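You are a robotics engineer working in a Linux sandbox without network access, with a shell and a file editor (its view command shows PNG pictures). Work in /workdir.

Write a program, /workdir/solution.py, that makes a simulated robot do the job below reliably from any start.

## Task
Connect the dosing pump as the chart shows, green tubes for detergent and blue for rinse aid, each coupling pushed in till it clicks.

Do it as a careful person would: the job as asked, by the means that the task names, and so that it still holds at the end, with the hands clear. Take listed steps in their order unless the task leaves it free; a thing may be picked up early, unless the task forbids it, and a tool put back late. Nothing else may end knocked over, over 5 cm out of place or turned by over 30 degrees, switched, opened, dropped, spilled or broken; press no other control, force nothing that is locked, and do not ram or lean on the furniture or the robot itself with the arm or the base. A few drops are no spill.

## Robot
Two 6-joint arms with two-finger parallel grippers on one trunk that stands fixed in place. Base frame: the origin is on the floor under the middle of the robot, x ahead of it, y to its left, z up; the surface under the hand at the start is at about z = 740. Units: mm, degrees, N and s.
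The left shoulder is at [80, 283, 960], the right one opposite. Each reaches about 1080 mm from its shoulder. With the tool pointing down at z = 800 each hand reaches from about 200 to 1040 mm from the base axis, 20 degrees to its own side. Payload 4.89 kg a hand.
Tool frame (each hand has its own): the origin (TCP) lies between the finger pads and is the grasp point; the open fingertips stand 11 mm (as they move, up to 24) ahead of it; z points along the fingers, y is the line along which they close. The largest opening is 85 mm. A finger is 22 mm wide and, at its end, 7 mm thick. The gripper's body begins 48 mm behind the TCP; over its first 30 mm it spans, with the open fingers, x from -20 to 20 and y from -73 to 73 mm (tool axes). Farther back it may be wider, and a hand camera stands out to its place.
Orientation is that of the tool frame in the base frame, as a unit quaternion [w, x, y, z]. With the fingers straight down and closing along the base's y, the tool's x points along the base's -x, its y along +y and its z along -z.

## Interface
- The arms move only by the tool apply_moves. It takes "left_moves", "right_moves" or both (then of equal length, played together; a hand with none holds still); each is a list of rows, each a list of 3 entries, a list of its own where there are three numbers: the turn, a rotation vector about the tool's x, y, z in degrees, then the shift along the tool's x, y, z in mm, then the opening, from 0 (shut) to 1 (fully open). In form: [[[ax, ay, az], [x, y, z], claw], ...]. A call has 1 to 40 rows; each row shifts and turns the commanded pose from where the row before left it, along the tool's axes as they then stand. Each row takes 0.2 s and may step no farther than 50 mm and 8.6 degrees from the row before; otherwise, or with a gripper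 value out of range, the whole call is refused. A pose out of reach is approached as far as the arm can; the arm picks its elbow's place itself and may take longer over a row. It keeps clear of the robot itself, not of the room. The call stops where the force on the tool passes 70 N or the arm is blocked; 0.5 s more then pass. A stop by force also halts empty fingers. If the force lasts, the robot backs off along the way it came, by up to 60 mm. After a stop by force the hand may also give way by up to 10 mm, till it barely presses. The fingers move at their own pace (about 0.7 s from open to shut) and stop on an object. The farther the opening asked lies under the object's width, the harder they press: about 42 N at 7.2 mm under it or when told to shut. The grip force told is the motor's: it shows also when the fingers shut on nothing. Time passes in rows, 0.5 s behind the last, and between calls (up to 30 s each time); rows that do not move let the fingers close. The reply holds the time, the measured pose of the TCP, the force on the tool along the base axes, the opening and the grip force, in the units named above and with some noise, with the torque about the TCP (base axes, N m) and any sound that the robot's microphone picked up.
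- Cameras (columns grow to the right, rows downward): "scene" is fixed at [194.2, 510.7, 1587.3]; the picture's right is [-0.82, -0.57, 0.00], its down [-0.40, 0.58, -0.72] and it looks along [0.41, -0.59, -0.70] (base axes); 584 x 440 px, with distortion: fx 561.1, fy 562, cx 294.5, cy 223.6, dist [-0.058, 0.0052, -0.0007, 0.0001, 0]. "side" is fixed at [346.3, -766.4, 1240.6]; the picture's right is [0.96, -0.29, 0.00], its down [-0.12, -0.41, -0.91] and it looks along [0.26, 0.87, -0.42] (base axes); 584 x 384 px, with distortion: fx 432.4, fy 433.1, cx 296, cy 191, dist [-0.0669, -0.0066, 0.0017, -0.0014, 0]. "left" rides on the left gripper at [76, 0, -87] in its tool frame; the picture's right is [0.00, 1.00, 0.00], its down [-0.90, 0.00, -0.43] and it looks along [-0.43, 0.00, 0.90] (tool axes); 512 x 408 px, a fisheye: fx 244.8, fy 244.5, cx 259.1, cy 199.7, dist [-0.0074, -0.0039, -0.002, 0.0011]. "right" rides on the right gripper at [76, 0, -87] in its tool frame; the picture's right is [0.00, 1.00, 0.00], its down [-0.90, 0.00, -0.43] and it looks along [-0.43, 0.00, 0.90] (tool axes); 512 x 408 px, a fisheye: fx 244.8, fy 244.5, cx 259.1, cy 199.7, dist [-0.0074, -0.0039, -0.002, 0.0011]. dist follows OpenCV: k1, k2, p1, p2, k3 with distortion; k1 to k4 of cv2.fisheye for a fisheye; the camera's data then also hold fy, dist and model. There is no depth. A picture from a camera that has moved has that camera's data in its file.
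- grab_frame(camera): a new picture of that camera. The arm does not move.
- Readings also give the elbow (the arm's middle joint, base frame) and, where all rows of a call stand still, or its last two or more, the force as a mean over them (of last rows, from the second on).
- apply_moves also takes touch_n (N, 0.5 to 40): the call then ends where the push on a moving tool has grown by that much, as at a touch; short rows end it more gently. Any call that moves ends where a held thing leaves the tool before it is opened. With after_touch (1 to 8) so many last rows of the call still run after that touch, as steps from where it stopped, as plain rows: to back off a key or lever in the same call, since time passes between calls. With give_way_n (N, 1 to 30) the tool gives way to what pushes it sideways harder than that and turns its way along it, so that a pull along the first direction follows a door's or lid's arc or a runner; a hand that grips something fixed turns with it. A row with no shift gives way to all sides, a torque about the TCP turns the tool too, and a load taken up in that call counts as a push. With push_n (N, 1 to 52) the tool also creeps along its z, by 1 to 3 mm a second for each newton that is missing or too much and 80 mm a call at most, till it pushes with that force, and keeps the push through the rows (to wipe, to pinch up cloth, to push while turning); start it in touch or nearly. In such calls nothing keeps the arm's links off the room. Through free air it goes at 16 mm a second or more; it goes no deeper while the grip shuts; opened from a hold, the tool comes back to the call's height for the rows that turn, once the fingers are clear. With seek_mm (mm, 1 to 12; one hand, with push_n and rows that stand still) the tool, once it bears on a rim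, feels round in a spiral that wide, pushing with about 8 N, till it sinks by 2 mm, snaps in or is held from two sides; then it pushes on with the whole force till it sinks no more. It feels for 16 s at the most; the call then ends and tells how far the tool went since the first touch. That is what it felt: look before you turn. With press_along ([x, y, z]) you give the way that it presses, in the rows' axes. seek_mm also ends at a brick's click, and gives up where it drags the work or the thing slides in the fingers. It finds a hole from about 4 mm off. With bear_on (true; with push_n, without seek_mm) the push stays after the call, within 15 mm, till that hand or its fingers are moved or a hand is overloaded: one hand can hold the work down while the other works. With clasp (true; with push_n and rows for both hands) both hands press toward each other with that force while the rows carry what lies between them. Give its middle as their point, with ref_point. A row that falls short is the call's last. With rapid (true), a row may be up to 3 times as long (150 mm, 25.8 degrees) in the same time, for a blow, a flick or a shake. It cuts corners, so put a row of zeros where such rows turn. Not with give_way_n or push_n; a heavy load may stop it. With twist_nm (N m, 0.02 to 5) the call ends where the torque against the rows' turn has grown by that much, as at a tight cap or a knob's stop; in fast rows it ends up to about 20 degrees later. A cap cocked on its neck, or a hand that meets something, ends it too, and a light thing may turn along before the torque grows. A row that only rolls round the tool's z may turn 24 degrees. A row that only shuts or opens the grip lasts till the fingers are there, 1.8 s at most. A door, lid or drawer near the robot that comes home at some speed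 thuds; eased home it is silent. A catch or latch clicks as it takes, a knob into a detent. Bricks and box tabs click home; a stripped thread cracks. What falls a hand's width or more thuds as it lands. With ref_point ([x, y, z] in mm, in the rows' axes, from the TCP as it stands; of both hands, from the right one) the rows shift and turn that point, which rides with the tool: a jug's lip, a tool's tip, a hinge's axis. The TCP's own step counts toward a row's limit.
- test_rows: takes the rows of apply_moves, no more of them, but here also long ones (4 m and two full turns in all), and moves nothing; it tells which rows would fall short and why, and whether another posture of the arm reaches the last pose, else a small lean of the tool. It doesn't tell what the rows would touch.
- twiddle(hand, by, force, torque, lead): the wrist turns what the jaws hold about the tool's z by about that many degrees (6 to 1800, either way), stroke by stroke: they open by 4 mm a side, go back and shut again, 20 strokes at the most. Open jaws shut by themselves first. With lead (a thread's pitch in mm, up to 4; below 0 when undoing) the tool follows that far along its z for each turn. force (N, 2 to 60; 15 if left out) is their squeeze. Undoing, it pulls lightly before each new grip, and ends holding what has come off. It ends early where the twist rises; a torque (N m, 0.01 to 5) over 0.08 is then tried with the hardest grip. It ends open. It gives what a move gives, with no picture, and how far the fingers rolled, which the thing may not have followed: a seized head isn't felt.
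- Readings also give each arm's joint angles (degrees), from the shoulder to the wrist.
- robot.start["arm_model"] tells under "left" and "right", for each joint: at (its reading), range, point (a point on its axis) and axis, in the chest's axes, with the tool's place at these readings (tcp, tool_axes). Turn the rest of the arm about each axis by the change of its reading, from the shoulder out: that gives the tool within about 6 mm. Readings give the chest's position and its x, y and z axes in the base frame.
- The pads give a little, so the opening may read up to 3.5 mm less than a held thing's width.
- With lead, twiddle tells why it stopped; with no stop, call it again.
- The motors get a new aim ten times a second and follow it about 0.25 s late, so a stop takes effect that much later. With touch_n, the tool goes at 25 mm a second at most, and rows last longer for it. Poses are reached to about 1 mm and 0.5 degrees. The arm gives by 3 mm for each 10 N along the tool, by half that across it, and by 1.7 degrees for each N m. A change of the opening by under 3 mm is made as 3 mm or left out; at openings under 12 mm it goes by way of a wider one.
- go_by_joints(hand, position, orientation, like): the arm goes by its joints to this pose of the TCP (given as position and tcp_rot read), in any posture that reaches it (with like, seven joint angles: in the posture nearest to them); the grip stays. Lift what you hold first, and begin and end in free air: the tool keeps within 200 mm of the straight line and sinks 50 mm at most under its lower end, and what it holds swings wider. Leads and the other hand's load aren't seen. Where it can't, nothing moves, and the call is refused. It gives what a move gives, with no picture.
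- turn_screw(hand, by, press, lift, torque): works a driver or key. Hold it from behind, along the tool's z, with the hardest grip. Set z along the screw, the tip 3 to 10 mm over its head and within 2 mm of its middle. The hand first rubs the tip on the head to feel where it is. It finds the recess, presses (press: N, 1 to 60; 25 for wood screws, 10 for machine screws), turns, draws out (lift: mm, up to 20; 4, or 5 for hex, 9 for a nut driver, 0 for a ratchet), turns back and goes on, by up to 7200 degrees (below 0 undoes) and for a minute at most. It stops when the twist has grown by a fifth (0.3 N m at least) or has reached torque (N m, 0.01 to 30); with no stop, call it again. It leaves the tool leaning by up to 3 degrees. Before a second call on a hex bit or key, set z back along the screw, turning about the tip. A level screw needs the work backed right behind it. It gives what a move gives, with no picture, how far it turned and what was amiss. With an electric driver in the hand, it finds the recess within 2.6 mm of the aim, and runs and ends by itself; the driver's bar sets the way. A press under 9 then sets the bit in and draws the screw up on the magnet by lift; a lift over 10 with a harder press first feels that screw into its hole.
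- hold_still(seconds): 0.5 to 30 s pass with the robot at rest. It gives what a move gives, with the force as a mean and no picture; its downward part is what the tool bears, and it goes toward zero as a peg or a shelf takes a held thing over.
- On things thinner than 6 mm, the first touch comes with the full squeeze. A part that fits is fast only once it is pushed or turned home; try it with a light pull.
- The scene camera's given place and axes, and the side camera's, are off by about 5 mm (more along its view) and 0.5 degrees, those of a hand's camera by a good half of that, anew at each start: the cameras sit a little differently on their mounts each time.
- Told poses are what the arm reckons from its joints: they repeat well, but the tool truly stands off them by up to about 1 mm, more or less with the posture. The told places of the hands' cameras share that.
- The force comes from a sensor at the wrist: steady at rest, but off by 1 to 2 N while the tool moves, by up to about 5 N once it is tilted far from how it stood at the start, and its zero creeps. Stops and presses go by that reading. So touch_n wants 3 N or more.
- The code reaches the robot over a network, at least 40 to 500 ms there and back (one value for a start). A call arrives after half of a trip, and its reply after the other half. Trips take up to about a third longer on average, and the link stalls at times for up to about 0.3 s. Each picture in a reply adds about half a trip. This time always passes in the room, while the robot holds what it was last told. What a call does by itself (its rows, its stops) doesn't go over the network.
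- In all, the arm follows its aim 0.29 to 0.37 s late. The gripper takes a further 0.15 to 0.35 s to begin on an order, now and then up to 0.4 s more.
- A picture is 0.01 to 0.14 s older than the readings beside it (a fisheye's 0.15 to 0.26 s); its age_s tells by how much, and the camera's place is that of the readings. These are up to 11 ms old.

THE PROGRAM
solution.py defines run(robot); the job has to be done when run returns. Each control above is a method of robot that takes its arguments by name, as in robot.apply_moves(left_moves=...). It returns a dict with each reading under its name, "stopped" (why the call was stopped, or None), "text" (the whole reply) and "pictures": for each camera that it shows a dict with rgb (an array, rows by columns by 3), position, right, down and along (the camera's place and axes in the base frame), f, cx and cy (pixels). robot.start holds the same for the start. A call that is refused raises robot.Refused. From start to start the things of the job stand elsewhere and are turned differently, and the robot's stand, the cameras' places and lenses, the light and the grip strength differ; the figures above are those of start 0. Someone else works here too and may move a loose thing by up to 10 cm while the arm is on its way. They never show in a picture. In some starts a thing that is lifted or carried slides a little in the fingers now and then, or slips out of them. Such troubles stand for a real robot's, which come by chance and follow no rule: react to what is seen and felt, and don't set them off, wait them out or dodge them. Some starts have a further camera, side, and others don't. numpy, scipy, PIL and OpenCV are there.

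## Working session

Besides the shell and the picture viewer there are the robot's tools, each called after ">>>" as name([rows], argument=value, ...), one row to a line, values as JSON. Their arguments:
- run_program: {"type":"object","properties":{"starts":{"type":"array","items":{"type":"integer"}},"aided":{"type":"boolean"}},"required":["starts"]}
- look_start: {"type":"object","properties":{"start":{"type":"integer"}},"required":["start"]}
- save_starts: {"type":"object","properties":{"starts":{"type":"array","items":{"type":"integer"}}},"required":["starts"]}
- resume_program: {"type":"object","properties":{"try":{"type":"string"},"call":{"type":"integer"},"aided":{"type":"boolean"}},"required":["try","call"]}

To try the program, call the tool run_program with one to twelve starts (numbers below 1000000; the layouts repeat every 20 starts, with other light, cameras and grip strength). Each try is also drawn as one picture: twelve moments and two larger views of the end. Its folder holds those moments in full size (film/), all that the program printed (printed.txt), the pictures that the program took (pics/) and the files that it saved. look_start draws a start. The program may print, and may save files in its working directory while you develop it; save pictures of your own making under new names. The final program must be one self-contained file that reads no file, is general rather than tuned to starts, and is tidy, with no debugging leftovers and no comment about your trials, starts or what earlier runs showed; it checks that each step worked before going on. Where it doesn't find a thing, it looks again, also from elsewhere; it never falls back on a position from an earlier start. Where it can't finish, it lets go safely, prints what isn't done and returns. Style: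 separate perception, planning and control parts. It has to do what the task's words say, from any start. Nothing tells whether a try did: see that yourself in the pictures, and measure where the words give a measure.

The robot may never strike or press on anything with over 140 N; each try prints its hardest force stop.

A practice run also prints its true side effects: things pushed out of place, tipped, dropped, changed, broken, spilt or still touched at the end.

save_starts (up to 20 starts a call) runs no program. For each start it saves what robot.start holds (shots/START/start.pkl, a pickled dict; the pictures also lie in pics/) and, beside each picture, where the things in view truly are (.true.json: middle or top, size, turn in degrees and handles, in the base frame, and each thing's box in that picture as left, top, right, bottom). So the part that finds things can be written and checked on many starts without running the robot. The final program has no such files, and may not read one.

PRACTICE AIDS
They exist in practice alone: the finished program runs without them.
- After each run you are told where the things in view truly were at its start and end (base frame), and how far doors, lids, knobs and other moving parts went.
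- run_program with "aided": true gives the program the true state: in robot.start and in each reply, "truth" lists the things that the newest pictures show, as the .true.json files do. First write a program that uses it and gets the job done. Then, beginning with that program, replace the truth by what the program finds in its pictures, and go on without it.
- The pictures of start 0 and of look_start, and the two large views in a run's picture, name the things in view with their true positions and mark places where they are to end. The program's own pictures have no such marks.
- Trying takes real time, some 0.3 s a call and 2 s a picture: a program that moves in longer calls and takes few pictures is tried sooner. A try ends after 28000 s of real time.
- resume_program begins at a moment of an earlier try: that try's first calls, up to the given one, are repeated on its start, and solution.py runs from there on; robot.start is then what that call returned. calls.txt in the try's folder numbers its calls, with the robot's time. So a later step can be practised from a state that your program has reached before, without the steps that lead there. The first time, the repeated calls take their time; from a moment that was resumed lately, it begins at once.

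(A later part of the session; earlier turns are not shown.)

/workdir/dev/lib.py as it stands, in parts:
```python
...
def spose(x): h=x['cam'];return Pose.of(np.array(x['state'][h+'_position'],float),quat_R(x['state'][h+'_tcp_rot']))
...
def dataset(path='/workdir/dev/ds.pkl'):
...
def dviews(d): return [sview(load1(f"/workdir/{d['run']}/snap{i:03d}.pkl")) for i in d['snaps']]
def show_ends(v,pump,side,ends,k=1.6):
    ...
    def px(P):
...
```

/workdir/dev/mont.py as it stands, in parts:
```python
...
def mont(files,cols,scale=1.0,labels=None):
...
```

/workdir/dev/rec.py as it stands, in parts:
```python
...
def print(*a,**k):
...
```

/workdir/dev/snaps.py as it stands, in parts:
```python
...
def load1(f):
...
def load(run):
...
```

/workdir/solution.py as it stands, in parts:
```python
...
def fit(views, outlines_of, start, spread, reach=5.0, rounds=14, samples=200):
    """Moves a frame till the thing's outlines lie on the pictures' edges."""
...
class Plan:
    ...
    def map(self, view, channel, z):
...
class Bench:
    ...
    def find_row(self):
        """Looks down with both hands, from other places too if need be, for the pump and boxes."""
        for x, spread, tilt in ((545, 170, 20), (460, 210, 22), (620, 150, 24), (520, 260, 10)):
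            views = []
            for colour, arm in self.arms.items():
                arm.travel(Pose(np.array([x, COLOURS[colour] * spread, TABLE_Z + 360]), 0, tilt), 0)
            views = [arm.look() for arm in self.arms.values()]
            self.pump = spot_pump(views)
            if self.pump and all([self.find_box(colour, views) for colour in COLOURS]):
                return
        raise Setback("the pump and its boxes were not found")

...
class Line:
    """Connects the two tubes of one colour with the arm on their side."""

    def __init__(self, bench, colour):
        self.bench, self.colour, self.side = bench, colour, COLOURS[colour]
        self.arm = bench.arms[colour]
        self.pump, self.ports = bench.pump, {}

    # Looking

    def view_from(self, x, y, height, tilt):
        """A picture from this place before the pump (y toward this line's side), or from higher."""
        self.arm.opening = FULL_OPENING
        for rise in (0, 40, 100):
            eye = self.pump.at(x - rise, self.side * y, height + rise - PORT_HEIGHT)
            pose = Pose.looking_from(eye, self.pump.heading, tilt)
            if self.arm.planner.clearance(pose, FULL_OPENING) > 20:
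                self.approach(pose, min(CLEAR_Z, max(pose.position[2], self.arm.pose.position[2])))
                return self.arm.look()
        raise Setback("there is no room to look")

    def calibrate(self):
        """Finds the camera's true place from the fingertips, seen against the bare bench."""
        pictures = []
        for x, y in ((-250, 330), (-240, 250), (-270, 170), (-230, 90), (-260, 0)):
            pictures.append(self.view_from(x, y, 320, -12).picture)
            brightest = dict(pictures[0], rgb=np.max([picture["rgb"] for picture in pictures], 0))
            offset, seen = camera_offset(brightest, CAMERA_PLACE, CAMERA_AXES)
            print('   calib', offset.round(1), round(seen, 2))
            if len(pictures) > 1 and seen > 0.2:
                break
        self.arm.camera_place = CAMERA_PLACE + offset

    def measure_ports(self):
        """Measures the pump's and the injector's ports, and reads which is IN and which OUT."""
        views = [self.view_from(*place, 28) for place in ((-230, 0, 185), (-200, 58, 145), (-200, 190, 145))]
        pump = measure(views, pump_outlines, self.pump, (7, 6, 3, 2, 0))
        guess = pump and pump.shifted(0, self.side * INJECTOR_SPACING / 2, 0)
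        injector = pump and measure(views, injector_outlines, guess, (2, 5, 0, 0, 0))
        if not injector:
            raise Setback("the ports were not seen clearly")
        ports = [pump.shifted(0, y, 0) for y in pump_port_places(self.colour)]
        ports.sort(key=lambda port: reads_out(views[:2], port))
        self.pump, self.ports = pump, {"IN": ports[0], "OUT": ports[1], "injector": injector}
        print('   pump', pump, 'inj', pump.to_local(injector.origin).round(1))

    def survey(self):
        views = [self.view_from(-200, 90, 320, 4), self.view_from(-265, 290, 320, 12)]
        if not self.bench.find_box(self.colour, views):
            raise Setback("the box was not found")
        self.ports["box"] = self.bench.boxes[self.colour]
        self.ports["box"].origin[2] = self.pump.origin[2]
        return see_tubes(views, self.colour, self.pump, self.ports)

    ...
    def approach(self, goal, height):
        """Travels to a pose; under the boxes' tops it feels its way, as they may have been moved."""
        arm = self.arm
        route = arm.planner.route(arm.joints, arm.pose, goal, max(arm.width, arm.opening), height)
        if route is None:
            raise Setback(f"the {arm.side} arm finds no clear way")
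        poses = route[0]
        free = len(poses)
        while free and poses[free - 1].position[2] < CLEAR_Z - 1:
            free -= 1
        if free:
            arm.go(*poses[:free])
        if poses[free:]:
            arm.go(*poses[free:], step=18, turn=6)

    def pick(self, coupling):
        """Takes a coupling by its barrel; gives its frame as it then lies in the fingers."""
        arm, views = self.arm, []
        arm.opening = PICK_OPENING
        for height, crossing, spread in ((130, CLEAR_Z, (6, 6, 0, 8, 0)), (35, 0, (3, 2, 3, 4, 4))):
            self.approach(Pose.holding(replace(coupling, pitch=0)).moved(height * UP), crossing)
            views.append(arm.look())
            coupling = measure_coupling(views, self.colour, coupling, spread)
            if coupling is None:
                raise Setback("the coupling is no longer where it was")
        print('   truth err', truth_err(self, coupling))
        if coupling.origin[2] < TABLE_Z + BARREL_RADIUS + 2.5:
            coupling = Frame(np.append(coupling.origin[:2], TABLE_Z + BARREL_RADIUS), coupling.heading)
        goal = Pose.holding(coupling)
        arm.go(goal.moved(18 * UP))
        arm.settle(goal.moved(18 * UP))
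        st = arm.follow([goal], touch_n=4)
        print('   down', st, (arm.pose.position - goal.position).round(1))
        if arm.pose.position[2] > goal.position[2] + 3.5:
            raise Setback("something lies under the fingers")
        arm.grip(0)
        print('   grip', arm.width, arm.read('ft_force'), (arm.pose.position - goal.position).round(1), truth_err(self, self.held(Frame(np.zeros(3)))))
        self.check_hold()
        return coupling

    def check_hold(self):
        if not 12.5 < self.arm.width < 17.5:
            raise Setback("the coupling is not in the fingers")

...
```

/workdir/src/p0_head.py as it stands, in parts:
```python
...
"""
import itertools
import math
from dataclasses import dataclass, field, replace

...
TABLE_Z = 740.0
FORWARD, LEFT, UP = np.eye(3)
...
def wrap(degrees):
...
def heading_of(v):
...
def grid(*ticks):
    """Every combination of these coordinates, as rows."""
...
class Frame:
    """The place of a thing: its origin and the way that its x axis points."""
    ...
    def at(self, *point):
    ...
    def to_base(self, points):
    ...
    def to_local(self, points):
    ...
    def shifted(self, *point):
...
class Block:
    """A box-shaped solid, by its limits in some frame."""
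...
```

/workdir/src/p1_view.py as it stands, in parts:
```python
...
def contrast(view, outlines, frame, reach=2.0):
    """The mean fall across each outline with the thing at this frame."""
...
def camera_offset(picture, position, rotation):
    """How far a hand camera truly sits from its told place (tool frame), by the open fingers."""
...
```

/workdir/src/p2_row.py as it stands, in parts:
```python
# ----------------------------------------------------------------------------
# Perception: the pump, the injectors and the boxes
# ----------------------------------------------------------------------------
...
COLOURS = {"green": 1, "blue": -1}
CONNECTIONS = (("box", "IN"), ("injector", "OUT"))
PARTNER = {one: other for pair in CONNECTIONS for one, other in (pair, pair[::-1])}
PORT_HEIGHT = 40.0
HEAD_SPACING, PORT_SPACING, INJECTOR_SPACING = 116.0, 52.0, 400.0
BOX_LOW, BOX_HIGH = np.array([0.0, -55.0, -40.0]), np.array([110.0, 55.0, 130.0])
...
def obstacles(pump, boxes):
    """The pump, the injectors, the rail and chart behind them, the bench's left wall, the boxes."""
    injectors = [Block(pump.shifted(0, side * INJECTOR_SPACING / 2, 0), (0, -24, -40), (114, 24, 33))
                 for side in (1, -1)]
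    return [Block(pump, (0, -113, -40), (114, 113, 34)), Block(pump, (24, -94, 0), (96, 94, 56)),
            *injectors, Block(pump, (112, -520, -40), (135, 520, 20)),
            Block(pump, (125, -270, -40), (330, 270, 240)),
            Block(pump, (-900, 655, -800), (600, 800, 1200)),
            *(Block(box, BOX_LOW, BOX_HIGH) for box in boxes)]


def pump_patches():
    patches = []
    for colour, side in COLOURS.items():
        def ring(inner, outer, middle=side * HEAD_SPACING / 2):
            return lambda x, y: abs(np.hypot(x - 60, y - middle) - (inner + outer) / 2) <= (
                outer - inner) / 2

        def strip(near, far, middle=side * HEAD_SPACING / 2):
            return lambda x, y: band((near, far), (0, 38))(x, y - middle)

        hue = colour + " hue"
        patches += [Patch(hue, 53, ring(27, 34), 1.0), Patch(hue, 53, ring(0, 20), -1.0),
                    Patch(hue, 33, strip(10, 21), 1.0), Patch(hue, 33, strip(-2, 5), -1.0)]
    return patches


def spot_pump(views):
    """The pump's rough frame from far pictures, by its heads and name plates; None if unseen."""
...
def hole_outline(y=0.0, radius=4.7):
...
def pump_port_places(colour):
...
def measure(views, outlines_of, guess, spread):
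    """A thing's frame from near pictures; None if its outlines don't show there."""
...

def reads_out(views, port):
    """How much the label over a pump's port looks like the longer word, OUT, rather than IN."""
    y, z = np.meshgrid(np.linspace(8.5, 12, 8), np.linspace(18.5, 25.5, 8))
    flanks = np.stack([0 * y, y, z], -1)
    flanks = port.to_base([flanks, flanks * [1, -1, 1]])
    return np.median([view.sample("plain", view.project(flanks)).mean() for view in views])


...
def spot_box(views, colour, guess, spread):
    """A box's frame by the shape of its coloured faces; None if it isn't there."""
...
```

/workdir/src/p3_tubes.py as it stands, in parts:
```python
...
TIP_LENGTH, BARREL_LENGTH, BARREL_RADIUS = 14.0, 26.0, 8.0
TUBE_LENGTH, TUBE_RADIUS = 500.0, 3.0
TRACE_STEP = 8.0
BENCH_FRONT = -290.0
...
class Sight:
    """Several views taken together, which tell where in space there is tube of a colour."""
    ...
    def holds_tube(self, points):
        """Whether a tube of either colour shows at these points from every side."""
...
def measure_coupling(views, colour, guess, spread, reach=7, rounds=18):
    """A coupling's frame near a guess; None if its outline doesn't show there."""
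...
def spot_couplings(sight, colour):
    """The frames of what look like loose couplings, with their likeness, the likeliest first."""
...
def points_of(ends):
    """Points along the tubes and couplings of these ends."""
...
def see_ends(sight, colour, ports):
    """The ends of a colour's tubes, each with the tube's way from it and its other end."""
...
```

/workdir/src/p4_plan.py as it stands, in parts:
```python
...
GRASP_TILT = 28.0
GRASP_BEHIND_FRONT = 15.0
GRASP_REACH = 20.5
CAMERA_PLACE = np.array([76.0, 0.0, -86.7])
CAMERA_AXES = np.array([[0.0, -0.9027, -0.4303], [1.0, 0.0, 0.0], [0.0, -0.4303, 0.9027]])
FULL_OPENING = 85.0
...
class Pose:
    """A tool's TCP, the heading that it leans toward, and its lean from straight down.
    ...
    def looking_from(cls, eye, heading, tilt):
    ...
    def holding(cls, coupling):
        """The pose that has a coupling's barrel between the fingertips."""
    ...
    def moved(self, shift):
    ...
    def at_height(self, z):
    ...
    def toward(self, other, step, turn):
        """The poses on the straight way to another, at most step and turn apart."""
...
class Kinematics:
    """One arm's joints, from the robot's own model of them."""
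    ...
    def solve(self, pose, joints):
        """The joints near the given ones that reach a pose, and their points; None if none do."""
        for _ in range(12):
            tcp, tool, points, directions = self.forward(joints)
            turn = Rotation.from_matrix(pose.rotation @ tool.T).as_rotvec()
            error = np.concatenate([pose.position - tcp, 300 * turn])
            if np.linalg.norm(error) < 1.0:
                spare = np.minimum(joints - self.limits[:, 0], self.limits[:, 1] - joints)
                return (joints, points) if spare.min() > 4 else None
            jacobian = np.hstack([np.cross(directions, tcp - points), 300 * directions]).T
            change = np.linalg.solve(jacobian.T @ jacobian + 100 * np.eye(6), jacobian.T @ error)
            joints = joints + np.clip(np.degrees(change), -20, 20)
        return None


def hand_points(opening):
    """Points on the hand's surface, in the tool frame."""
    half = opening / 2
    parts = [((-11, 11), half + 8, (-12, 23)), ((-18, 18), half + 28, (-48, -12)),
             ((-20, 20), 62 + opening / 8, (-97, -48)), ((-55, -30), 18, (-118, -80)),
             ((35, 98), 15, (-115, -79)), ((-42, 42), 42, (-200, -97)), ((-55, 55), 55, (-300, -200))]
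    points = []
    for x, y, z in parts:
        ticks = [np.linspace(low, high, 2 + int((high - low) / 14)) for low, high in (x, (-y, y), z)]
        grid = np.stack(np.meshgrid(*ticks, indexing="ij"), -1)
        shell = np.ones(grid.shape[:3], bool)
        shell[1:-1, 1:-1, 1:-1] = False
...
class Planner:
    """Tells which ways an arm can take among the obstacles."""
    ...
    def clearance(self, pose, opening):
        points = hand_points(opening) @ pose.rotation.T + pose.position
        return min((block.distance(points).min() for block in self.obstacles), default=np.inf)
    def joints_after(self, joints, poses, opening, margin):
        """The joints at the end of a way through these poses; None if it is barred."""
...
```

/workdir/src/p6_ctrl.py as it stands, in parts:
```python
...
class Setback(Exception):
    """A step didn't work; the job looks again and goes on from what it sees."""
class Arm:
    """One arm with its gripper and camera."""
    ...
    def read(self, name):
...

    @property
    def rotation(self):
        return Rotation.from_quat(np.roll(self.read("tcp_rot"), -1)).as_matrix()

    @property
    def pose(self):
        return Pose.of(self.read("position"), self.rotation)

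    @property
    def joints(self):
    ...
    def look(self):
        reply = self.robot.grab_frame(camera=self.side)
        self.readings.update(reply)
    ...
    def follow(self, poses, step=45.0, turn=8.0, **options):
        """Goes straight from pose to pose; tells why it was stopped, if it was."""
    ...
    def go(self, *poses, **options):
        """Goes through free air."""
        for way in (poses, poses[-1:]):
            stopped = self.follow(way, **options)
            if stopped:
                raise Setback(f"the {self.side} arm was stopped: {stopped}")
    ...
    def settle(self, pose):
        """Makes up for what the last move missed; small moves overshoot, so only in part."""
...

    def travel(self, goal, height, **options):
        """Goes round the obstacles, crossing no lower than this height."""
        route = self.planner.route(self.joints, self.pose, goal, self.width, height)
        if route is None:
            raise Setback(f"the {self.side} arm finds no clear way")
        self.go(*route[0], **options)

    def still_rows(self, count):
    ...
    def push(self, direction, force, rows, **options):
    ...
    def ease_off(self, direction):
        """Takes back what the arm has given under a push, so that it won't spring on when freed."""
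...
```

View /workdir/view/a.png

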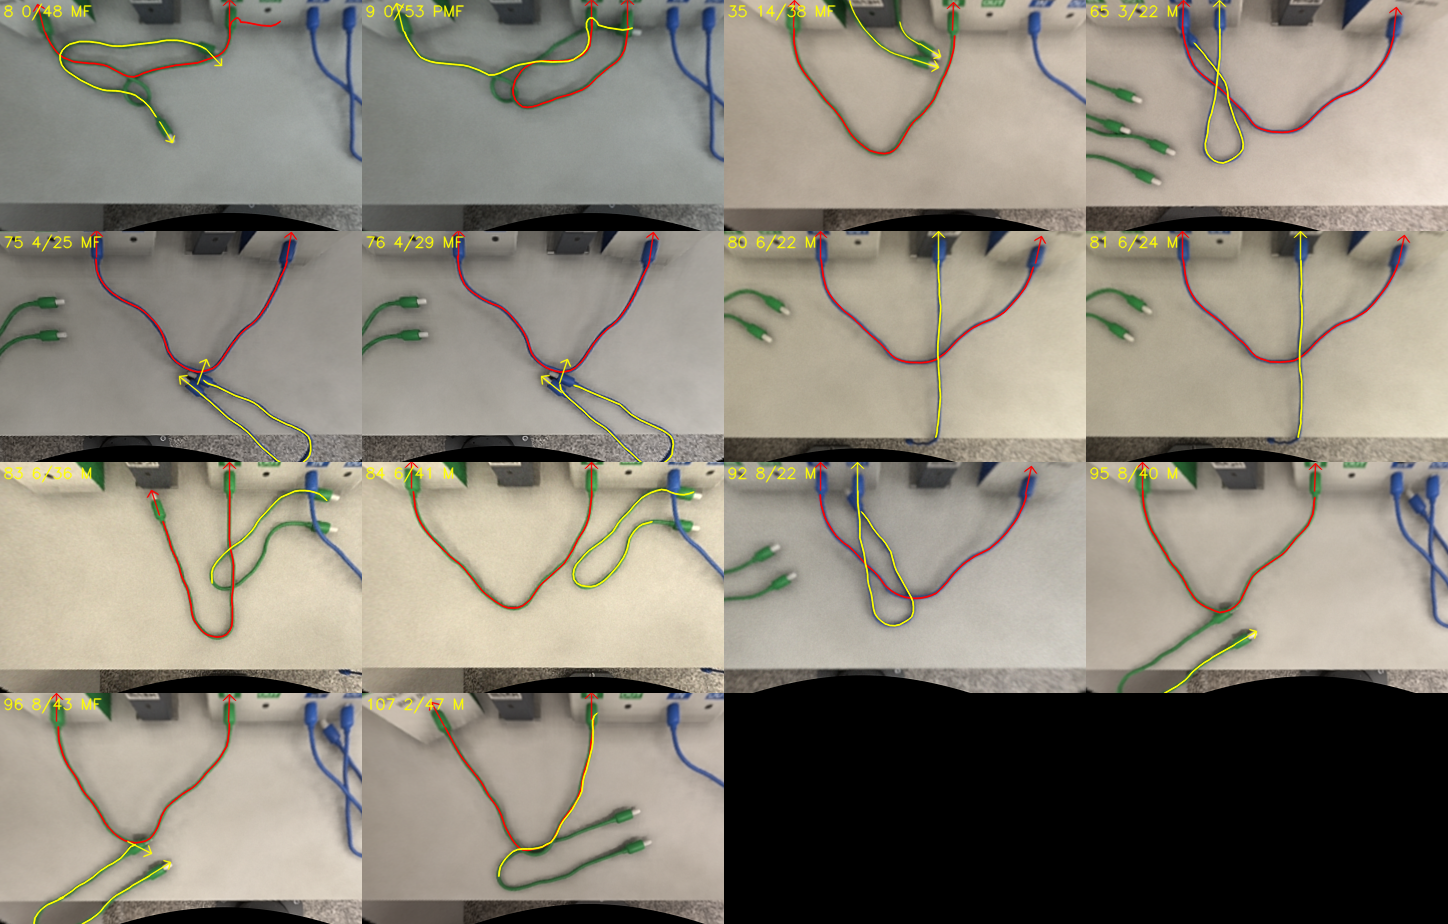

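```bash
cd /workdir && python3 - <<'E'
import sys;sys.path.insert(0,'dev')
from lib import *
D=dataset();d=D[107];V=dviews(d);S=Sight(V,d['pump'],[d['ports']['box']])
ims=[v.picture['rgb'][::-1,::-1,::-1].copy() for v in V]+[cv2.cvtColor((np.nan_to_num(t,nan=.3)*255).astype(np.uint8)[::-1,::-1],cv2.COLOR_GRAY2BGR) for t in S.tints['green']]
cv2.imwrite('view/a.png',mont(ims,2,1))
print([(round(s,2),d['pump'].to_local(f.origin).round()) for s,f in spot_couplings(S,'green')][:5],[d['pump'].to_local(f.origin).round() for t in d['truth'] for f in t])
E
```

```text
[(np.float64(1.03), array([-10., 308.,   3.])), (np.float64(0.97), array([-151.,   18.,  -30.])), (np.float64(0.95), array([-201.,   -0.,  -30.])), (np.float64(0.88), array([-32.,  91.,  -2.])), (np.float64(0.84), array([-41., 282.,   2.]))] [array([-196.,    3.,  -32.]), array([-148.,   21.,  -32.]), array([ 1., 84.,  0.]), array([ -9., 306.,   1.])]
```

View /workdir/view/a.png

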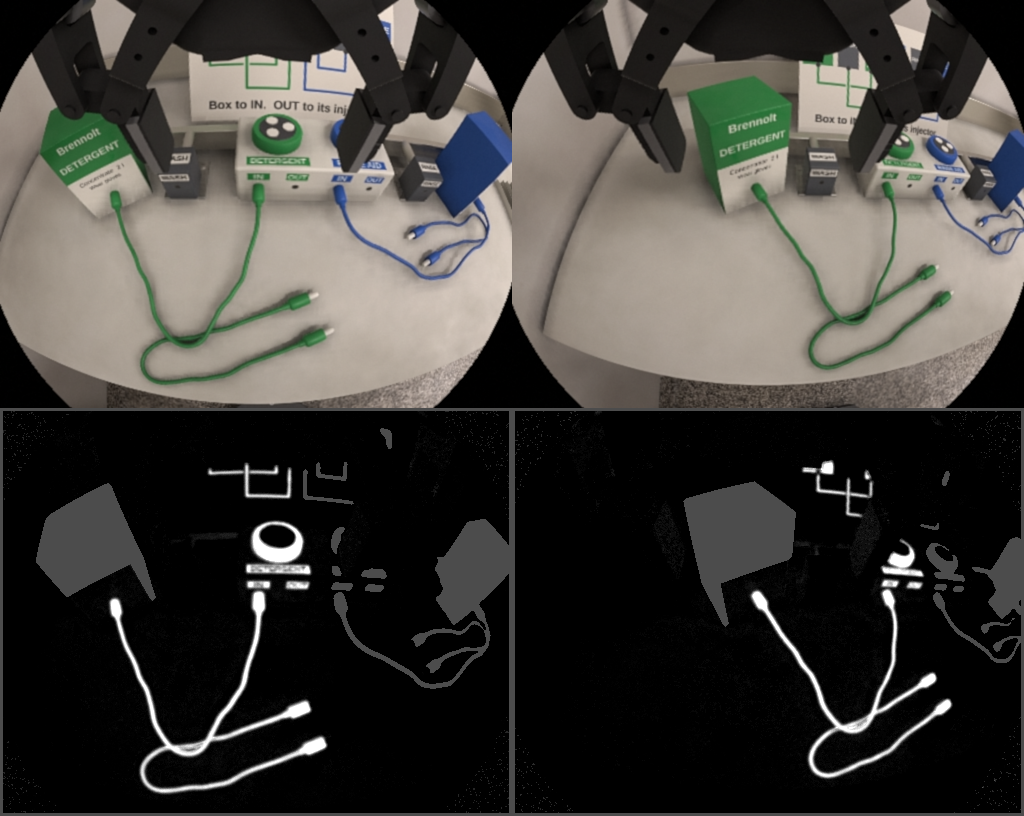

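```bash
cd /workdir && python3 - <<'E'
import sys;sys.path.insert(0,'dev')
from lib import *
np.set_printoptions(suppress=True,precision=1,linewidth=150)
D=dataset()
for k in (0,5,20,45,60,85,100,101,105,106,107,108):
    d=D[k];V=dviews(d);c=d['col'];S=Sight(V,d['pump'],[d['ports']['box']]);o=[]
    F=[f for t in d['truth'] for f in t if f.origin[2]<750]
    if not F: continue
    for v in V:
        e=[measure_coupling([v],c,f,(4,4,0,4,0)) for f in F]
        o.append(np.median([g.origin[:2]-f.origin[:2] for g,f in zip(e,F) if g],0))
    x=load1(f"{d['run']}/snap{d['snaps'][1]:03d}.pkl")
    print(k,d['run'][5:],c,*o,x['pic'].get('age_s'))
E
grep -n calib runs/008_start2/*.txt | cut -c1-100
```

```text
0 010_start0 blue [-2.8  1.2] [-1.9  1. ] 0.25
5 010_start0 green [-3.3 -2.1] [-4.4  0.8] 0.23
20 010_start13 blue [-2.7  3.1] [-1.2  1.6] 0.206
45 010_start15 green [-1.7 -1.2] [-2.6 -1.3] 0.166
60 010_start18 green [-0.6 -2.2] [-1.4 -1.1] 0.203
85 010_start7 blue [-0.3 -0. ] [-1.7 -1.2] 0.231
100 008_start2 blue [-4.6 -1.4] [-2.5 -1.4] 0.19
101 008_start2 blue [-3.4 -0.9] [-3.  -1.7] 0.19
105 008_start2 green [-1.8 -2.7] [0.1 0.6] 0.212
106 008_start2 green [-1.9 -4.5] [-0.4 -1.3] 0.203
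107 008_start2 green [-5.9 -1.6] [-0.2  0.2] 0.215
108 008_start2 green [-1.5 -2.6] [-0.5  1.7] 0.225
runs/008_start2/log.txt:2:[3]    calib [ 3.7 -0.3 -0. ] 0.01
runs/008_start2/log.txt:3:[4]    calib [ 3.7 -0.4  0.3] 0.36
runs/008_start2/log.txt:51:[33]    calib [-1.5  1.7  1.2] 0.26
runs/008_start2/log.txt:52:[34]    calib [-1.5  1.7  1.2] 0.26
```

```bash
cd /workdir && cat > src/p5_steps.py <<'E'


# ----------------------------------------------------------------------------
# Planning: what to do next
# ----------------------------------------------------------------------------

PICK_OPENING = 30.0
FINGER_REACH = 24.0
CLEAR_Z = TABLE_Z + 215.0
LYING_Z = TABLE_Z + BARREL_RADIUS

BESIDE_BARREL = grid(range(-31, 0, 5), (-25, -21, -18, -15, 15, 18, 21, 25), (-5, 1))
BESIDE_TUBE = grid(range(-12, 13, 4), (-24, -20, -16, -12, 12, 16, 20, 24), [0])
ROUND_COUPLING = grid(range(-70, 26, 5), range(-35, 36, 5), [-5])


@dataclass
class Plug:
    end: End
    port: str


@dataclass
class Unplug:
    end: End


@dataclass
class Shift:
    """Takes a tube by its body and moves it, to bring an end within reach."""
    grip: Pose
    goal: Pose
    lift: float


class Chooser:
    """Picks the next step for one colour from what a survey showed."""

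    def __init__(self, planner, joints, pose, sight, ends, foreign, failures):
        self.planner, self.joints, self.pose = planner, joints, pose
        self.sight, self.ends, self.foreign = sight, ends, foreign
        self.failures = cKDTree(np.reshape(failures, (-1, 3)))
        self.seated = {end.port: end for end in ends if end.port}

    def connected(self, latched):
        """The connections that are made."""
        return [(one, other) for one, other in CONNECTIONS
                if {one, other} <= latched & set(self.seated) and self.seated[one].other.port == other]

    def steps(self, ports, latched):
        """The steps that would help, the best first."""
        for name, end in self.seated.items():
            partner = self.seated.get(PARTNER[name])
            if name not in latched or end.other.port not in (None, PARTNER[name]):
                yield Unplug(end)
                return
            if partner and partner is not end.other:
                yield Unplug(partner if end.other.shown else end)
                return
        loose = [end for end in self.ends if not end.port]
        trailing = [end for end in loose if end.other.port]
        for end in trailing:
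            if self.can_pick(end):
                yield Plug(end, PARTNER[end.other.port])
        free_pairs = [pair for pair in CONNECTIONS if not set(pair) & set(self.seated)]
        if free_pairs and not trailing:
            firsts = [self.first_plug(end, free_pairs[0], ports) for end in loose if self.can_pick(end)]
            yield from (step for _, step in sorted(firsts, key=lambda option: option[0]))
        for ends in (trailing, loose):
            shifts = [option for option in map(self.shift, ends) if option]
            yield from (step for _, step in sorted(shifts, key=lambda option: option[0]))

    def first_plug(self, end, pair, ports):
        """The port of a pair for which the tube needn't cross itself, with a cost. The outer
        port is the better one, as the other end then comes to lie in the open middle."""
        name = min(pair, key=lambda name: end.curl * self.sight.pump.to_local(ports[name].origin)[1])
        from_row = -self.sight.pump.to_local(end.frame.origin)[0]
        return 0.3 * from_row + 60 * (name != pair[0]) + 40 * (not end.other.shown), Plug(end, name)

    def crossed(self, end, frame, half_length, skip):
        """Whether a tube lies in or over the place where the fingers go down."""
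        own = end.path[np.abs(np.arange(len(end.path)) - skip) > 5]
        others = points_of([other for other in self.ends if other not in (end, end.other)])
        barrel = end.other.frame.to_base(grid((-18, -10, -2), [0], [0]))
        local = frame.to_local(np.vstack([own, others, barrel, self.foreign]))
        return np.any((abs(local[:, 0]) < half_length) & (abs(local[:, 1]) < 26))

    def reach(self, pose):
        """The joints with which the arm stands at a grasping pose; None if it can't get there."""
        if self.failures.query(pose.position)[0] < 8 or self.planner.clearance(pose, PICK_OPENING) < 3:
            return None
        route = self.planner.route(self.joints, self.pose, pose, PICK_OPENING, CLEAR_Z)
        return route and route[1]

    def can_pick(self, end):
        frame = replace(end.frame, pitch=0)
        lying = Frame(np.append(frame.origin[:2], LYING_Z), frame.heading)
        return (end.shown and abs(end.frame.pitch) < 15 and frame.origin[2] < LYING_Z + 25
                and self.sight.pump.to_local(frame.origin)[0] > BENCH_FRONT
                and self.sight.holds_tube(lying.to_base(BESIDE_BARREL)).sum() < 2
                and not self.crossed(end, frame.shifted(-GRASP_BEHIND_FRONT - 2, 0, 0), 20, 0)
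                and self.reach(Pose.holding(frame)) is not None)

    @functools.cached_property
    def free_places(self):
        """Frames in which a coupling would lie in the open, with its tube along the bench."""
        pump = self.sight.pump
        tubes = cKDTree(np.vstack([points_of(self.ends), self.foreign])[:, :2])
        places = []
        for x, y, turn in grid(range(-230, -95, 26), range(-420, 421, 28), (-90, -65, -40, 40, 65, 90)):
            place = Frame(pump.at(x, y, BARREL_RADIUS - PORT_HEIGHT), pump.heading + turn)
            tail = place.at(-170, 0, 0)
            if (BENCH_FRONT < pump.to_local(tail)[0] and abs(pump.to_local(tail)[1]) < 490
                    and tubes.query(place.to_base([(-5, 0, 0), (-40, 0, 0)])[:, :2])[0].min() > 42):
                places.append(place)
        return places

    def is_good_place(self, place):
        pose = Pose.holding(place)
        return (not self.sight.holds_tube(place.to_base(ROUND_COUPLING)).any()
                and self.planner.clearance(pose, PICK_OPENING) > 20
                and all(self.planner.kinematics.follow(self.joints, self.pose, replace(pose, heading=h))
                        for h in (pose.heading - 20, pose.heading + 20)))

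    @staticmethod
    def has_slack(end, behind, point):
        """Whether the tube's point this far behind a loose end can go somewhere."""
        if not end.other.port:
            return True
        length = TUBE_LENGTH - behind if end.shown else (
            len(end.path) * TRACE_STEP + 2 * BARREL_LENGTH - behind)
        return np.linalg.norm(point - end.other.frame.at(-60, 0, 0)) < 0.85 * (length - 60)

    def place_for(self, end, coupling):
        """The nearest good place to lay down a held coupling; None if there is none."""
        def cost(place):
            return np.linalg.norm(place.origin - coupling.origin) + abs(wrap(place.heading - coupling.heading))

        return next((place for place in sorted(self.free_places, key=cost)
                     if self.has_slack(end, 0, place.origin) and self.is_good_place(place)), None)

    def grips(self, end):
        """The places at which the tube can be taken near an end, each with its cost and its
        distance behind that end, the best first."""
        options = []
        for index in range(2, min(len(end.path) - 2, 40)):
            frame = Frame(end.path[index], heading_of(end.path[index - 2] - end.path[index + 2]))
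            behind = BARREL_LENGTH + index * TRACE_STEP
            if (frame.origin[2] < TABLE_Z + 18
                    and self.sight.pump.to_local(frame.origin)[0] > BENCH_FRONT + 12):
                frame.origin = np.append(frame.origin[:2], TABLE_Z + TUBE_RADIUS)
                hemmed = (self.sight.holds_tube(frame.to_base(BESIDE_TUBE)).sum() > 1
                          or self.crossed(end, frame, 18, index))
                options.append((behind + 400 * hemmed, behind, frame))
        return sorted(options, key=lambda option: option[0])

    def shift(self, end):
        """The least move that brings an end to a good place, with its cost; None if there is none."""
        pump = self.sight.pump
        hanging = pump.to_local(end.frame.origin)[0] < BENCH_FRONT
        lift = 25.0
        if hanging:
            lift += max(TUBE_LENGTH - len(end.path) * TRACE_STEP, TABLE_Z - end.frame.origin[2])
        for cost, behind, frame in self.grips(end):
            for flip in (0, 180):
                grip = Pose(frame.origin + (FINGER_REACH - TUBE_RADIUS) * UP,
                            wrap(frame.heading + flip))
                joints = self.reach(grip) if abs(grip.heading) < 150 else None
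                found = joints is not None and self.shift_goal(end, frame, behind, grip, joints, lift)
                if found:
                    return cost + 0.5 * found[0], Shift(grip, found[1], lift)
        return None

    def shift_goal(self, end, frame, behind, grip, joints, lift):
        """Where the gripped tube has to go for its end to lie well, with the cost of going there."""
        ahead = Frame(np.array([behind, 0, 0]))
        if end.shown and lift < 30:
            ahead = Frame(frame.to_local(end.frame.origin), wrap(end.frame.heading - frame.heading))
        high = [path[path[:, 2] > TABLE_Z + 14, :2] for path in
                (self.foreign, points_of([other for other in self.ends if other not in (end, end.other)]))]
        high = cKDTree(np.vstack(high))
        options = []
        for place in self.free_places:
            turn = wrap(place.heading - ahead.heading - frame.heading)
            point = Frame(place.origin, frame.heading + turn).to_base(-ahead.origin)
            goal = Pose(np.append(point[:2], grip.position[2]), grip.heading + turn)
            if (BENCH_FRONT + 30 < self.sight.pump.to_local(point)[0]
                    and self.has_slack(end, behind, point + lift * UP)):
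                snags = high.query(np.linspace(grip.position, goal.position, 20)[:, :2])[0].min() < 20
                options.append((np.linalg.norm(goal.position - grip.position) + 150 * snags
                                + abs(turn) * (0.5 + behind / 100), goal, place))
        for cost, goal, place in sorted(options, key=lambda option: option[0])[:60]:
            way = [grip, grip.moved(lift * UP), goal.moved(lift * UP), goal]
            if (self.is_good_place(place) and self.planner.clearance(goal, PICK_OPENING) > 8
                    and self.planner.joints_after(joints, way, PICK_OPENING, 2) is not None):
                return cost, goal
        return None
E
cat > src/p7_job.py <<'E'


# ----------------------------------------------------------------------------
# The job
# ----------------------------------------------------------------------------

STANDOFF = 42.0
CARRY_Z = TABLE_Z + 105.0
HANG_HEIGHT = 410.0
GUARD_N, ENTRY_N, LATCH_N = 6.0, 10.0, 25.0
MAX_STEPS = 24

# Camera places before the pump for a survey: ahead, toward the colour's side, and the tool's tilt.
SURVEYS = (((-80, 200, -14), (-200, 90, 4), (-265, 290, 12)),
           ((-90, 110, -14), (-270, 170, 6), (-170, 330, 0)),
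           ((-190, -90, 0), (-100, 130, -12), (-290, 200, 0), (-190, 430, 0)))


class Bench:
    """What both arms know: where the pump, the boxes and the tubes are."""

    def __init__(self, robot):
        readings = dict(robot.start)
        self.arms = {"green": Arm(robot, "left", readings), "blue": Arm(robot, "right", readings)}
        self.pump, self.boxes = None, {}
        self.tubes = {colour: points_of([]) for colour in COLOURS}

    def find_row(self):
        """Looks down with both hands, from other places too if need be, for the pump and boxes."""
        for x, spread, tilt in ((545, 170, 20), (460, 210, 22), (620, 150, 24), (520, 260, 10)):
            for colour, arm in self.arms.items():
                arm.travel(Pose(np.array([x, COLOURS[colour] * spread, TABLE_Z + 360]), 0, tilt), 0)
            views = [arm.look() for arm in self.arms.values()]
            self.pump = spot_pump(views)
            if self.pump and all([self.find_box(colour, views) for colour in COLOURS]):
                return
        raise Setback("the pump and its boxes were not found")

    def find_box(self, colour, views):
        beside = self.pump.shifted(-30, COLOURS[colour] * 330, 0)
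        guesses = [(self.boxes[colour], (8, 8, 0, 5, 0))] if colour in self.boxes else []
        for guess, spread in guesses + [(beside, (40, 40, 0, 20, 0)), (beside, (70, 70, 0, 35, 0))]:
            box = spot_box(views, colour, guess, spread)
            if box:
                self.boxes[colour] = box
                for arm in self.arms.values():
                    arm.planner.obstacles = obstacles(self.pump, self.boxes.values())
                return True
        return False

    def park(self, colour):
        arm = self.arms[colour]
        arm.opening = FULL_OPENING
        arm.travel(Pose(self.pump.at(-190, COLOURS[colour] * 410, 320), self.pump.heading), CLEAR_Z)


class Line:
    """Connects the two tubes of one colour with the arm on their side."""

    def __init__(self, bench, colour):
        self.bench, self.colour, self.side = bench, colour, COLOURS[colour]
        self.arm = bench.arms[colour]
        self.pump, self.ports = bench.pump, {}
        self.latched, self.made, self.failures = set(), [], []
        self.chooser = None

    # Looking

    def view_from(self, x, y, height, tilt):
        """A picture from this place before the pump (y toward this line's side), or from near it."""
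        arm = self.arm
        arm.opening = FULL_OPENING
        for ahead, rise in ((0, 0), (-40, 40), (40, 20), (-100, 100), (90, 40)):
            eye = self.pump.at(x + ahead, self.side * y, height + rise - PORT_HEIGHT)
            pose = Pose.looking_from(eye, self.pump.heading, tilt)
            crossing = min(CLEAR_Z, max(pose.position[2], arm.pose.position[2]))
            if (arm.planner.clearance(pose, FULL_OPENING) > 20
                    and arm.planner.route(arm.joints, arm.pose, pose, FULL_OPENING, crossing)):
                self.approach(pose, crossing)
                return arm.look()
        raise Setback("there is no room to look")

    def calibrate(self):
        """Finds the camera's true place from the fingertips, seen against the bare bench."""
        pictures = []
        for x, y in ((-250, 330), (-240, 250), (-270, 170), (-230, 90), (-260, 0)):
            pictures.append(self.view_from(x, y, 320, -12).picture)
            brightest = dict(pictures[0], rgb=np.max([picture["rgb"] for picture in pictures], 0))
            offset, seen = camera_offset(brightest, CAMERA_PLACE, CAMERA_AXES)
            if len(pictures) > 1 and seen > 0.2:
                self.arm.camera_place = CAMERA_PLACE + offset
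                return

    def measure_ports(self):
        """Measures the pump's and the injector's ports, and reads which is IN and which OUT."""
        for back, aside in ((0, 0), (-25, -20), (-10, 25)):
            views = [self.view_from(x + back, y + aside, height, 28)
                     for x, y, height in ((-230, 0, 185), (-200, 58, 145), (-200, 190, 145))]
            pump = measure(views, pump_outlines, self.pump, (7, 6, 3, 2, 0))
            guess = pump and pump.shifted(0, self.side * INJECTOR_SPACING / 2, 0)
            injector = pump and measure(views, injector_outlines, guess, (2, 5, 0, 0, 0))
            if injector:
                ports = [pump.shifted(0, y, 0) for y in pump_port_places(self.colour)]
                ports.sort(key=lambda port: reads_out(views[:2], port))
                self.pump, self.ports = pump, {"IN": ports[0], "OUT": ports[1], "injector": injector}
                for frame in (pump, *self.ports.values()):
                    frame.origin[2] = TABLE_Z + PORT_HEIGHT
                return
        raise Setback("the ports were not seen clearly")

    def find_box(self, views):
        if not self.bench.find_box(self.colour, views):
            raise Setback("the box was not found")
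        self.ports["box"] = self.bench.boxes[self.colour]

    def survey(self, places):
        """Looks at the bench and works out how this colour's tubes lie."""
        arm, bench = self.arm, self.bench
        views = [self.view_from(x, y, 320, tilt) for x, y, tilt in places]
        self.find_box(views)
        sight = Sight(views, self.pump, bench.boxes.values())
        ends = see_ends(sight, self.colour, self.ports)
        bench.tubes[self.colour] = points_of(ends)
        foreign = np.vstack([points for colour, points in bench.tubes.items() if colour != self.colour])
        self.chooser = Chooser(arm.planner, arm.joints, arm.pose, sight, ends, foreign, self.failures)
        self.latched &= set(self.chooser.seated)
        self.made = self.chooser.connected(self.latched)

    # Moving

    def approach(self, goal, height):
        """Travels to a pose; under the boxes' tops it feels its way, as they may have been moved."""
        poses = self.arm.route(goal, height)
        free = len(poses)
        while free and poses[free - 1].position[2] < CLEAR_Z - 1:
            free -= 1
        self.arm.go(*poses[:free])
        self.arm.go(*poses[free:], touch_n=GUARD_N)

    def carry(self, goal, height):
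        """Travels with a coupling, gently enough to pull no other one out."""
        self.arm.go(*self.arm.route(goal, height), touch_n=GUARD_N)
        self.check_hold()

    def check_hold(self):
        if not 12.5 < self.arm.width < 17.5:
            raise Setback("the coupling is not in the fingers")

    def pick(self, end):
        """Takes a coupling by its barrel, after two nearer looks."""
        arm, views, coupling = self.arm, [], replace(end.frame, pitch=0)
        arm.opening = PICK_OPENING
        for height, crossing, spread in ((130, CLEAR_Z, (6, 6, 0, 8, 0)), (35, 0, (3, 2, 3, 4, 4))):
            self.approach(Pose.holding(coupling).moved(height * UP), crossing)
            views.append(arm.look())
            coupling = measure_coupling(views, self.colour, coupling, spread)
            if coupling is None:
                raise Setback("the coupling is no longer where it was")
        if end.port:
            coupling = Frame(coupling.origin, end.frame.heading)
        elif coupling.origin[2] < LYING_Z + 3 and abs(coupling.pitch) < 9:
            lying = Frame(np.append(coupling.origin[:2], LYING_Z), coupling.heading)
            coupling = measure_coupling(views, self.colour, lying, (3, 2, 0, 3, 0)) or lying
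        goal = Pose.holding(coupling)
        arm.go(goal.moved(18 * UP))
        arm.settle(goal.moved(18 * UP))
        arm.follow([goal], touch_n=4)
        if arm.pose.position[2] > goal.position[2] + 3.5:
            raise Setback("something lies under the fingers")
        arm.grip(0)
        self.check_hold()

    def bring_tube(self, name, curl):
        """Lifts a loose tube clear of the others and lays it down before a port, in a loop
        that leaves its other end lying free."""
        def over(x, y, height):
            return Pose.holding(self.ports[name].shifted(x, y, height - PORT_HEIGHT))

        back = -90 - self.pump.to_local(self.ports[name].origin)[0]
        hanging = over(back, 130 * curl, HANG_HEIGHT)
        self.carry(hanging, hanging.position[2])
        if name == "box":
            self.find_box([self.arm.look()])
        way = [over(back, 130 * curl, 300), over(-STANDOFF, 0, 100)]
        arm = self.arm
        if arm.planner.joints_after(arm.joints, [arm.pose, *way], arm.width, 3) is None:
            raise Setback("there is no room to lay the tube down")
        arm.go(*way, touch_n=GUARD_N)

    def sight_port(self, name):
        """Stands the held coupling before a port and finds the hole; gives the port's frame."""
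        for _ in range(2):
            port = self.ports[name]
            self.carry(Pose.holding(port.shifted(-STANDOFF, 0, 0)), CARRY_Z)
            hole = measure_hole(self.arm.look(), port)
            if hole or name != "box":
                return hole or port
            self.carry(Pose.holding(port.shifted(-140, 0, 160)), CARRY_Z)
            self.find_box([self.arm.look()])
        return self.ports[name]

    def insert(self, port):
        """Puts the held coupling's tip into a port and pushes till it clicks."""
        arm = self.arm

        def depth():
            return port.to_local(arm.pose.coupling.origin)[0] + TIP_LENGTH

        before = Pose.holding(port.shifted(-TIP_LENGTH - 6, 0, 0))
        arm.go(before, touch_n=GUARD_N)
        arm.settle(before)
        arm.heard = ""
        arm.follow([Pose.holding(port.shifted(-2, 0, 0))], step=1.5, touch_n=ENTRY_N)
        if depth() < 5:
            arm.push(port.forward, ENTRY_N + 1, 2, seek_mm=6)
        if depth() >= 5:
            if port.room_behind(self.pump) > 25:
                # A brisk push is over before the box has slid far.
                arm.follow([arm.pose.moved(20 * port.forward)])
            for _ in range(8):
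                reached = depth()
                if "snap" in arm.heard or arm.push(port.forward, LATCH_N, 7) or depth() < reached + 1:
                    break
        arm.ease_off(port.forward)
        if "snap" not in arm.heard:
            arm.follow([arm.pose.moved(-STANDOFF * port.forward)], step=5)
            raise Setback("the coupling did not click")

    def let_go(self):
        arm = self.arm
        arm.grip(PICK_OPENING)
        pose = arm.pose
        if pose.position[2] < CLEAR_Z:
            arm.go(pose.moved(-45 * pose.rotation[:, 2]), touch_n=2 * GUARD_N)
            arm.travel(arm.pose.at_height(max(CLEAR_Z, arm.pose.position[2])), 0)

    def lay_down(self, end):
        """Lays what the fingers hold on the bench: a coupling at a free place, if there is one."""
        arm = self.arm
        place = end and self.chooser.place_for(end, arm.pose.coupling)
        try:
            if place:
                self.carry(Pose.holding(place).moved(40 * UP), TABLE_Z + 60)
        finally:
            arm.follow([arm.pose.at_height(TABLE_Z + FINGER_REACH + 2)], touch_n=GUARD_N)

    # Steps

    def plug(self, step):
        self.pick(step.end)
        if not step.end.other.port:
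            self.bring_tube(step.port, step.end.curl)
        self.insert(self.sight_port(step.port))
        self.latched.add(step.port)
        self.let_go()
        print(f"{self.colour}: a coupling clicked into {step.port}")

    def unplug(self, step):
        self.pick(step.end)
        self.latched.discard(step.end.port)
        self.arm.go(self.arm.pose.moved(-STANDOFF * step.end.frame.forward), step=4)
        self.lay_down(step.end)
        self.let_go()

    def shift(self, step):
        arm = self.arm
        arm.opening = PICK_OPENING
        self.approach(step.grip.moved(15 * UP), CLEAR_Z)
        arm.follow([step.grip], touch_n=4)
        arm.grip(2)
        if not 2.6 < arm.width < 17.5:
            raise Setback("the tube is not in the fingers")
        arm.go(step.grip.moved(step.lift * UP), step.goal.moved(step.lift * UP), touch_n=GUARD_N)
        arm.follow([step.goal.moved(UP)], touch_n=4)
        self.let_go()

    def take(self, step):
        """Carries out a step. If it fails, the hand ends empty and clear, and that grasp is shunned."""
        try:
            {Plug: self.plug, Unplug: self.unplug, Shift: self.shift}[type(step)](step)
        except Setback as setback:
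            print(f"{self.colour}: {setback}")
            end = getattr(step, "end", None)
            self.failures.append((Pose.holding(replace(end.frame, pitch=0)) if end else step.grip).position)
            if self.arm.opening < PICK_OPENING and self.arm.width > 2.6:
                with contextlib.suppress(Setback):
                    self.lay_down(end)
            self.let_go()

    def connect(self):
        """Surveys and takes steps till both tubes are connected; tells how many steps it took."""
        steps, idle = 0, 0
        while steps < MAX_STEPS and idle < 2 * len(SURVEYS):
            try:
                if not self.ports:
                    self.calibrate()
                    self.measure_ports()
                self.survey(SURVEYS[idle % len(SURVEYS)])
                if len(self.made) == len(CONNECTIONS):
                    break
                step = next(self.chooser.steps(self.ports, self.latched), None)
                if step is None:
                    self.failures.clear()
                    raise Setback("no end of a tube is to be reached")
                steps, idle = steps + 1, 0
                self.take(step)
            except Setback as setback:
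                print(f"{self.colour}: {setback}")
                idle += 1
                with contextlib.suppress(Setback):
                    self.let_go()
        return steps


def run(robot):
    bench, lines = Bench(robot), []
    try:
        bench.find_row()
        bench.park("green")
        lines = [Line(bench, colour) for colour in ("blue", "green")]
        # Work on one colour may upset the other, so each is looked at again after it.
        for turn, line in enumerate(lines * 3):
            steps = line.connect()
            bench.park(line.colour)
            if turn and not steps:
                break
    except (Setback, robot.Refused) as setback:
        print(f"Stopped: {setback}")
    made = {(line.colour, pair) for line in lines for pair in line.made}
    missing = [f"{colour} {pair[0]} to {pair[1]}" for colour in COLOURS for pair in CONNECTIONS
               if (colour, pair) not in made]
    print("Not done: " + ", ".join(missing) if missing else "All four tubes are connected.")
E
python3 - <<'E'
s=open('src/p0_head.py').read()
s=s.replace("import itertools\n","import contextlib\nimport functools\nimport itertools\n").replace("dataclass, field, replace","dataclass, replace")
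open('src/p0_head.py','w').write(s)
s=open('src/p7_job.py').read()
s=s.replace("port.room_behind(self.pump) > 25","room_behind(port, self.pump) > 25 and port.name == 'box'")
s=s.replace("def insert(self, port):","def insert(self, port, may_slide):").replace("room_behind(port, self.pump) > 25 and port.name == 'box'","may_slide")
s=s.replace("        self.insert(self.sight_port(step.port))\n","        port = self.sight_port(step.port)\n        self.insert(port, step.port == \"box\" and room_behind(port, self.pump) > 20)\n")
open('src/p7_job.py','w').write(s)
s=open('src/p2_row.py').read()
s=s.replace('''def reads_out(''','''def measure_hole(view, port):
    """A port's frame, set right sideways by a near picture of its hole; None if that doesn't show."""
    hole = fit([view], lambda *_: [hole_outline()], port, (0, 2.5, 2.5, 0, 0))
    offset = port.to_local(hole.origin)
    seen = contrast(view, [hole_outline()], hole)[0] > 0.3 and np.abs(offset).max() < 5
    return port.shifted(0, offset[1], 0) if seen else None


def reads_out(''')
s=s.replace('''def pump_patches''','''def room_behind(box, pump):
    """How far a box can slide back before it meets the rail."""
    corners = box.to_base(grid([BOX_HIGH[0]], (BOX_LOW[1], BOX_HIGH[1]), [0]))
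    return RAIL - pump.to_local(corners)[:, 0].max()


def pump_patches''').replace("PORT_HEIGHT = 40.0","PORT_HEIGHT, RAIL = 40.0, 114.0").replace("Block(pump, (112, -520","Block(pump, (RAIL - 2, -520")
open('src/p2_row.py','w').write(s)
s=open('src/p4_plan.py').read()
s=s.replace('''    @property
    def rotation(self):
        forward''','''    @property
    def coupling(self):
        """The frame of a coupling that is held in this pose."""
        middle = self.position + GRASP_REACH * self.rotation[:, 2]
        return Frame(middle, self.heading, self.tilt - GRASP_TILT).shifted(GRASP_BEHIND_FRONT, 0, 0)

    @property
    def rotation(self):
        forward''')
s=s.replace('''            joints = joints + np.clip(np.degrees(change), -20, 20)
        return None
''','''            joints = joints + np.clip(np.degrees(change), -20, 20)
        return None

    def reaches(self, joints, start, goal):
        """Whether the arm can go straight from one pose to another, the room aside."""
        for pose in start.toward(goal, 80, 25):
            solution = self.solve(pose, joints)
            if solution is None:
                return False
            joints = solution[0]
        return True
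''')
s=s.replace("def hand_points(opening):","@functools.cache\ndef hand_points(opening):").replace("points = hand_points(opening) @","points = hand_points(round(opening)) @")
open('src/p4_plan.py','w').write(s)
s=open('src/p5_steps.py').read()
s=s.replace("kinematics.follow(","kinematics.reaches(")
open('src/p5_steps.py','w').write(s)
s=open('src/p6_ctrl.py').read()
s=s.replace('''        reply = self.robot.grab_frame''','''        """A picture, after a rest, as pictures are older than the readings beside them."""
        self.robot.hold_still(seconds=0.5)
        reply = self.robot.grab_frame''')
s=s.replace('''        """Goes through free air."""
''','''        """Goes through free air."""
        if not poses:
            return
''')
s=s.replace('''    def travel(self, goal, height, **options):
        """Goes round the obstacles, crossing no lower than this height."""
        route = self.planner.route(self.joints, self.pose, goal, self.width, height)
        if route is None:
            raise Setback(f"the {self.side} arm finds no clear way")
        self.go(*route[0], **options)
''','''    def route(self, goal, height):
        """The poses of a way round the obstacles that crosses no lower than this height."""
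        route = self.planner.route(self.joints, self.pose, goal, max(self.width, self.opening), height)
        if route is None:
            raise Setback(f"the {self.side} arm finds no clear way")
        return route[0]

    def travel(self, goal, height):
        self.go(*self.route(goal, height))
''')
open('src/p6_ctrl.py','w').write(s)
E
cat > dev/t9.py <<'E'
from lib import *
D=dataset();ims=[];labs=[]
start=pickle.load(open('shots/0/start.pkl','rb'))
for k in [int(a) for a in sys.argv[1:]]:
    d=D[k];V=dviews(d);c=d['col'];x=load1(f"{d['run']}/snap{d['snaps'][1]:03d}.pkl");h=x['cam']
    t0=time.time();S=Sight(V,d['pump'],[d['ports']['box']]);E=see_ends(S,c,d['ports'])
    P=Planner(Kinematics(start,h));P.obstacles=S.solids
    C=Chooser(P,np.array(x['state'][h+'_joint angles'])[P.kinematics.real],spose(x),S,E,points_of([]),[])
    t1=time.time();st=next(C.steps(d['ports'],set(C.seated)),None)
    im=show_ends(V[0],d['pump'],COLOURS[c],E);show_step(im,d['pump'],COLOURS[c],st)
    ims.append(im);labs.append(f"{k} {type(st).__name__} {getattr(st,'port','')} {getattr(st,'lift',0):.0f} {t1-t0:.0f}s {time.time()-t1:.0f}s")
cv2.imwrite('view/a.png',mont(ims,4,1,labs))
E
cat >> dev/lib.py <<'E'
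def show_step(im,pump,side,st,k=1.6):
    o=pump.at(40,450 if side>0 else 130,0);px=lambda p:(int((o[1]-p[1])/k),int((o[0]-p[0])/k))
    if hasattr(st,'end'): cv2.circle(im,px(st.end.frame.at(-12,0,0)),16,(255,255,255),1,cv2.LINE_AA)
    elif st:
        for p,c in ((st.grip,(255,255,255)),(st.goal,(0,0,0))):
            f=Frame(p.position,p.heading);cv2.line(im,px(f.at(0,22,0)),px(f.at(0,-22,0)),c,2);cv2.line(im,px(f.at(0,0,0)),px(f.at(20,0,0)),c,1)
        cv2.arrowedLine(im,px(st.grip.position),px(st.goal.position),(0,128,255),1,cv2.LINE_AA)
E
python3 dev/t9.py 0 5 7 8 20 33 35 40 45 54 62 65 73 75 80 82 83 84 85 92 93 95 100 105
```

```text
(no output)
```

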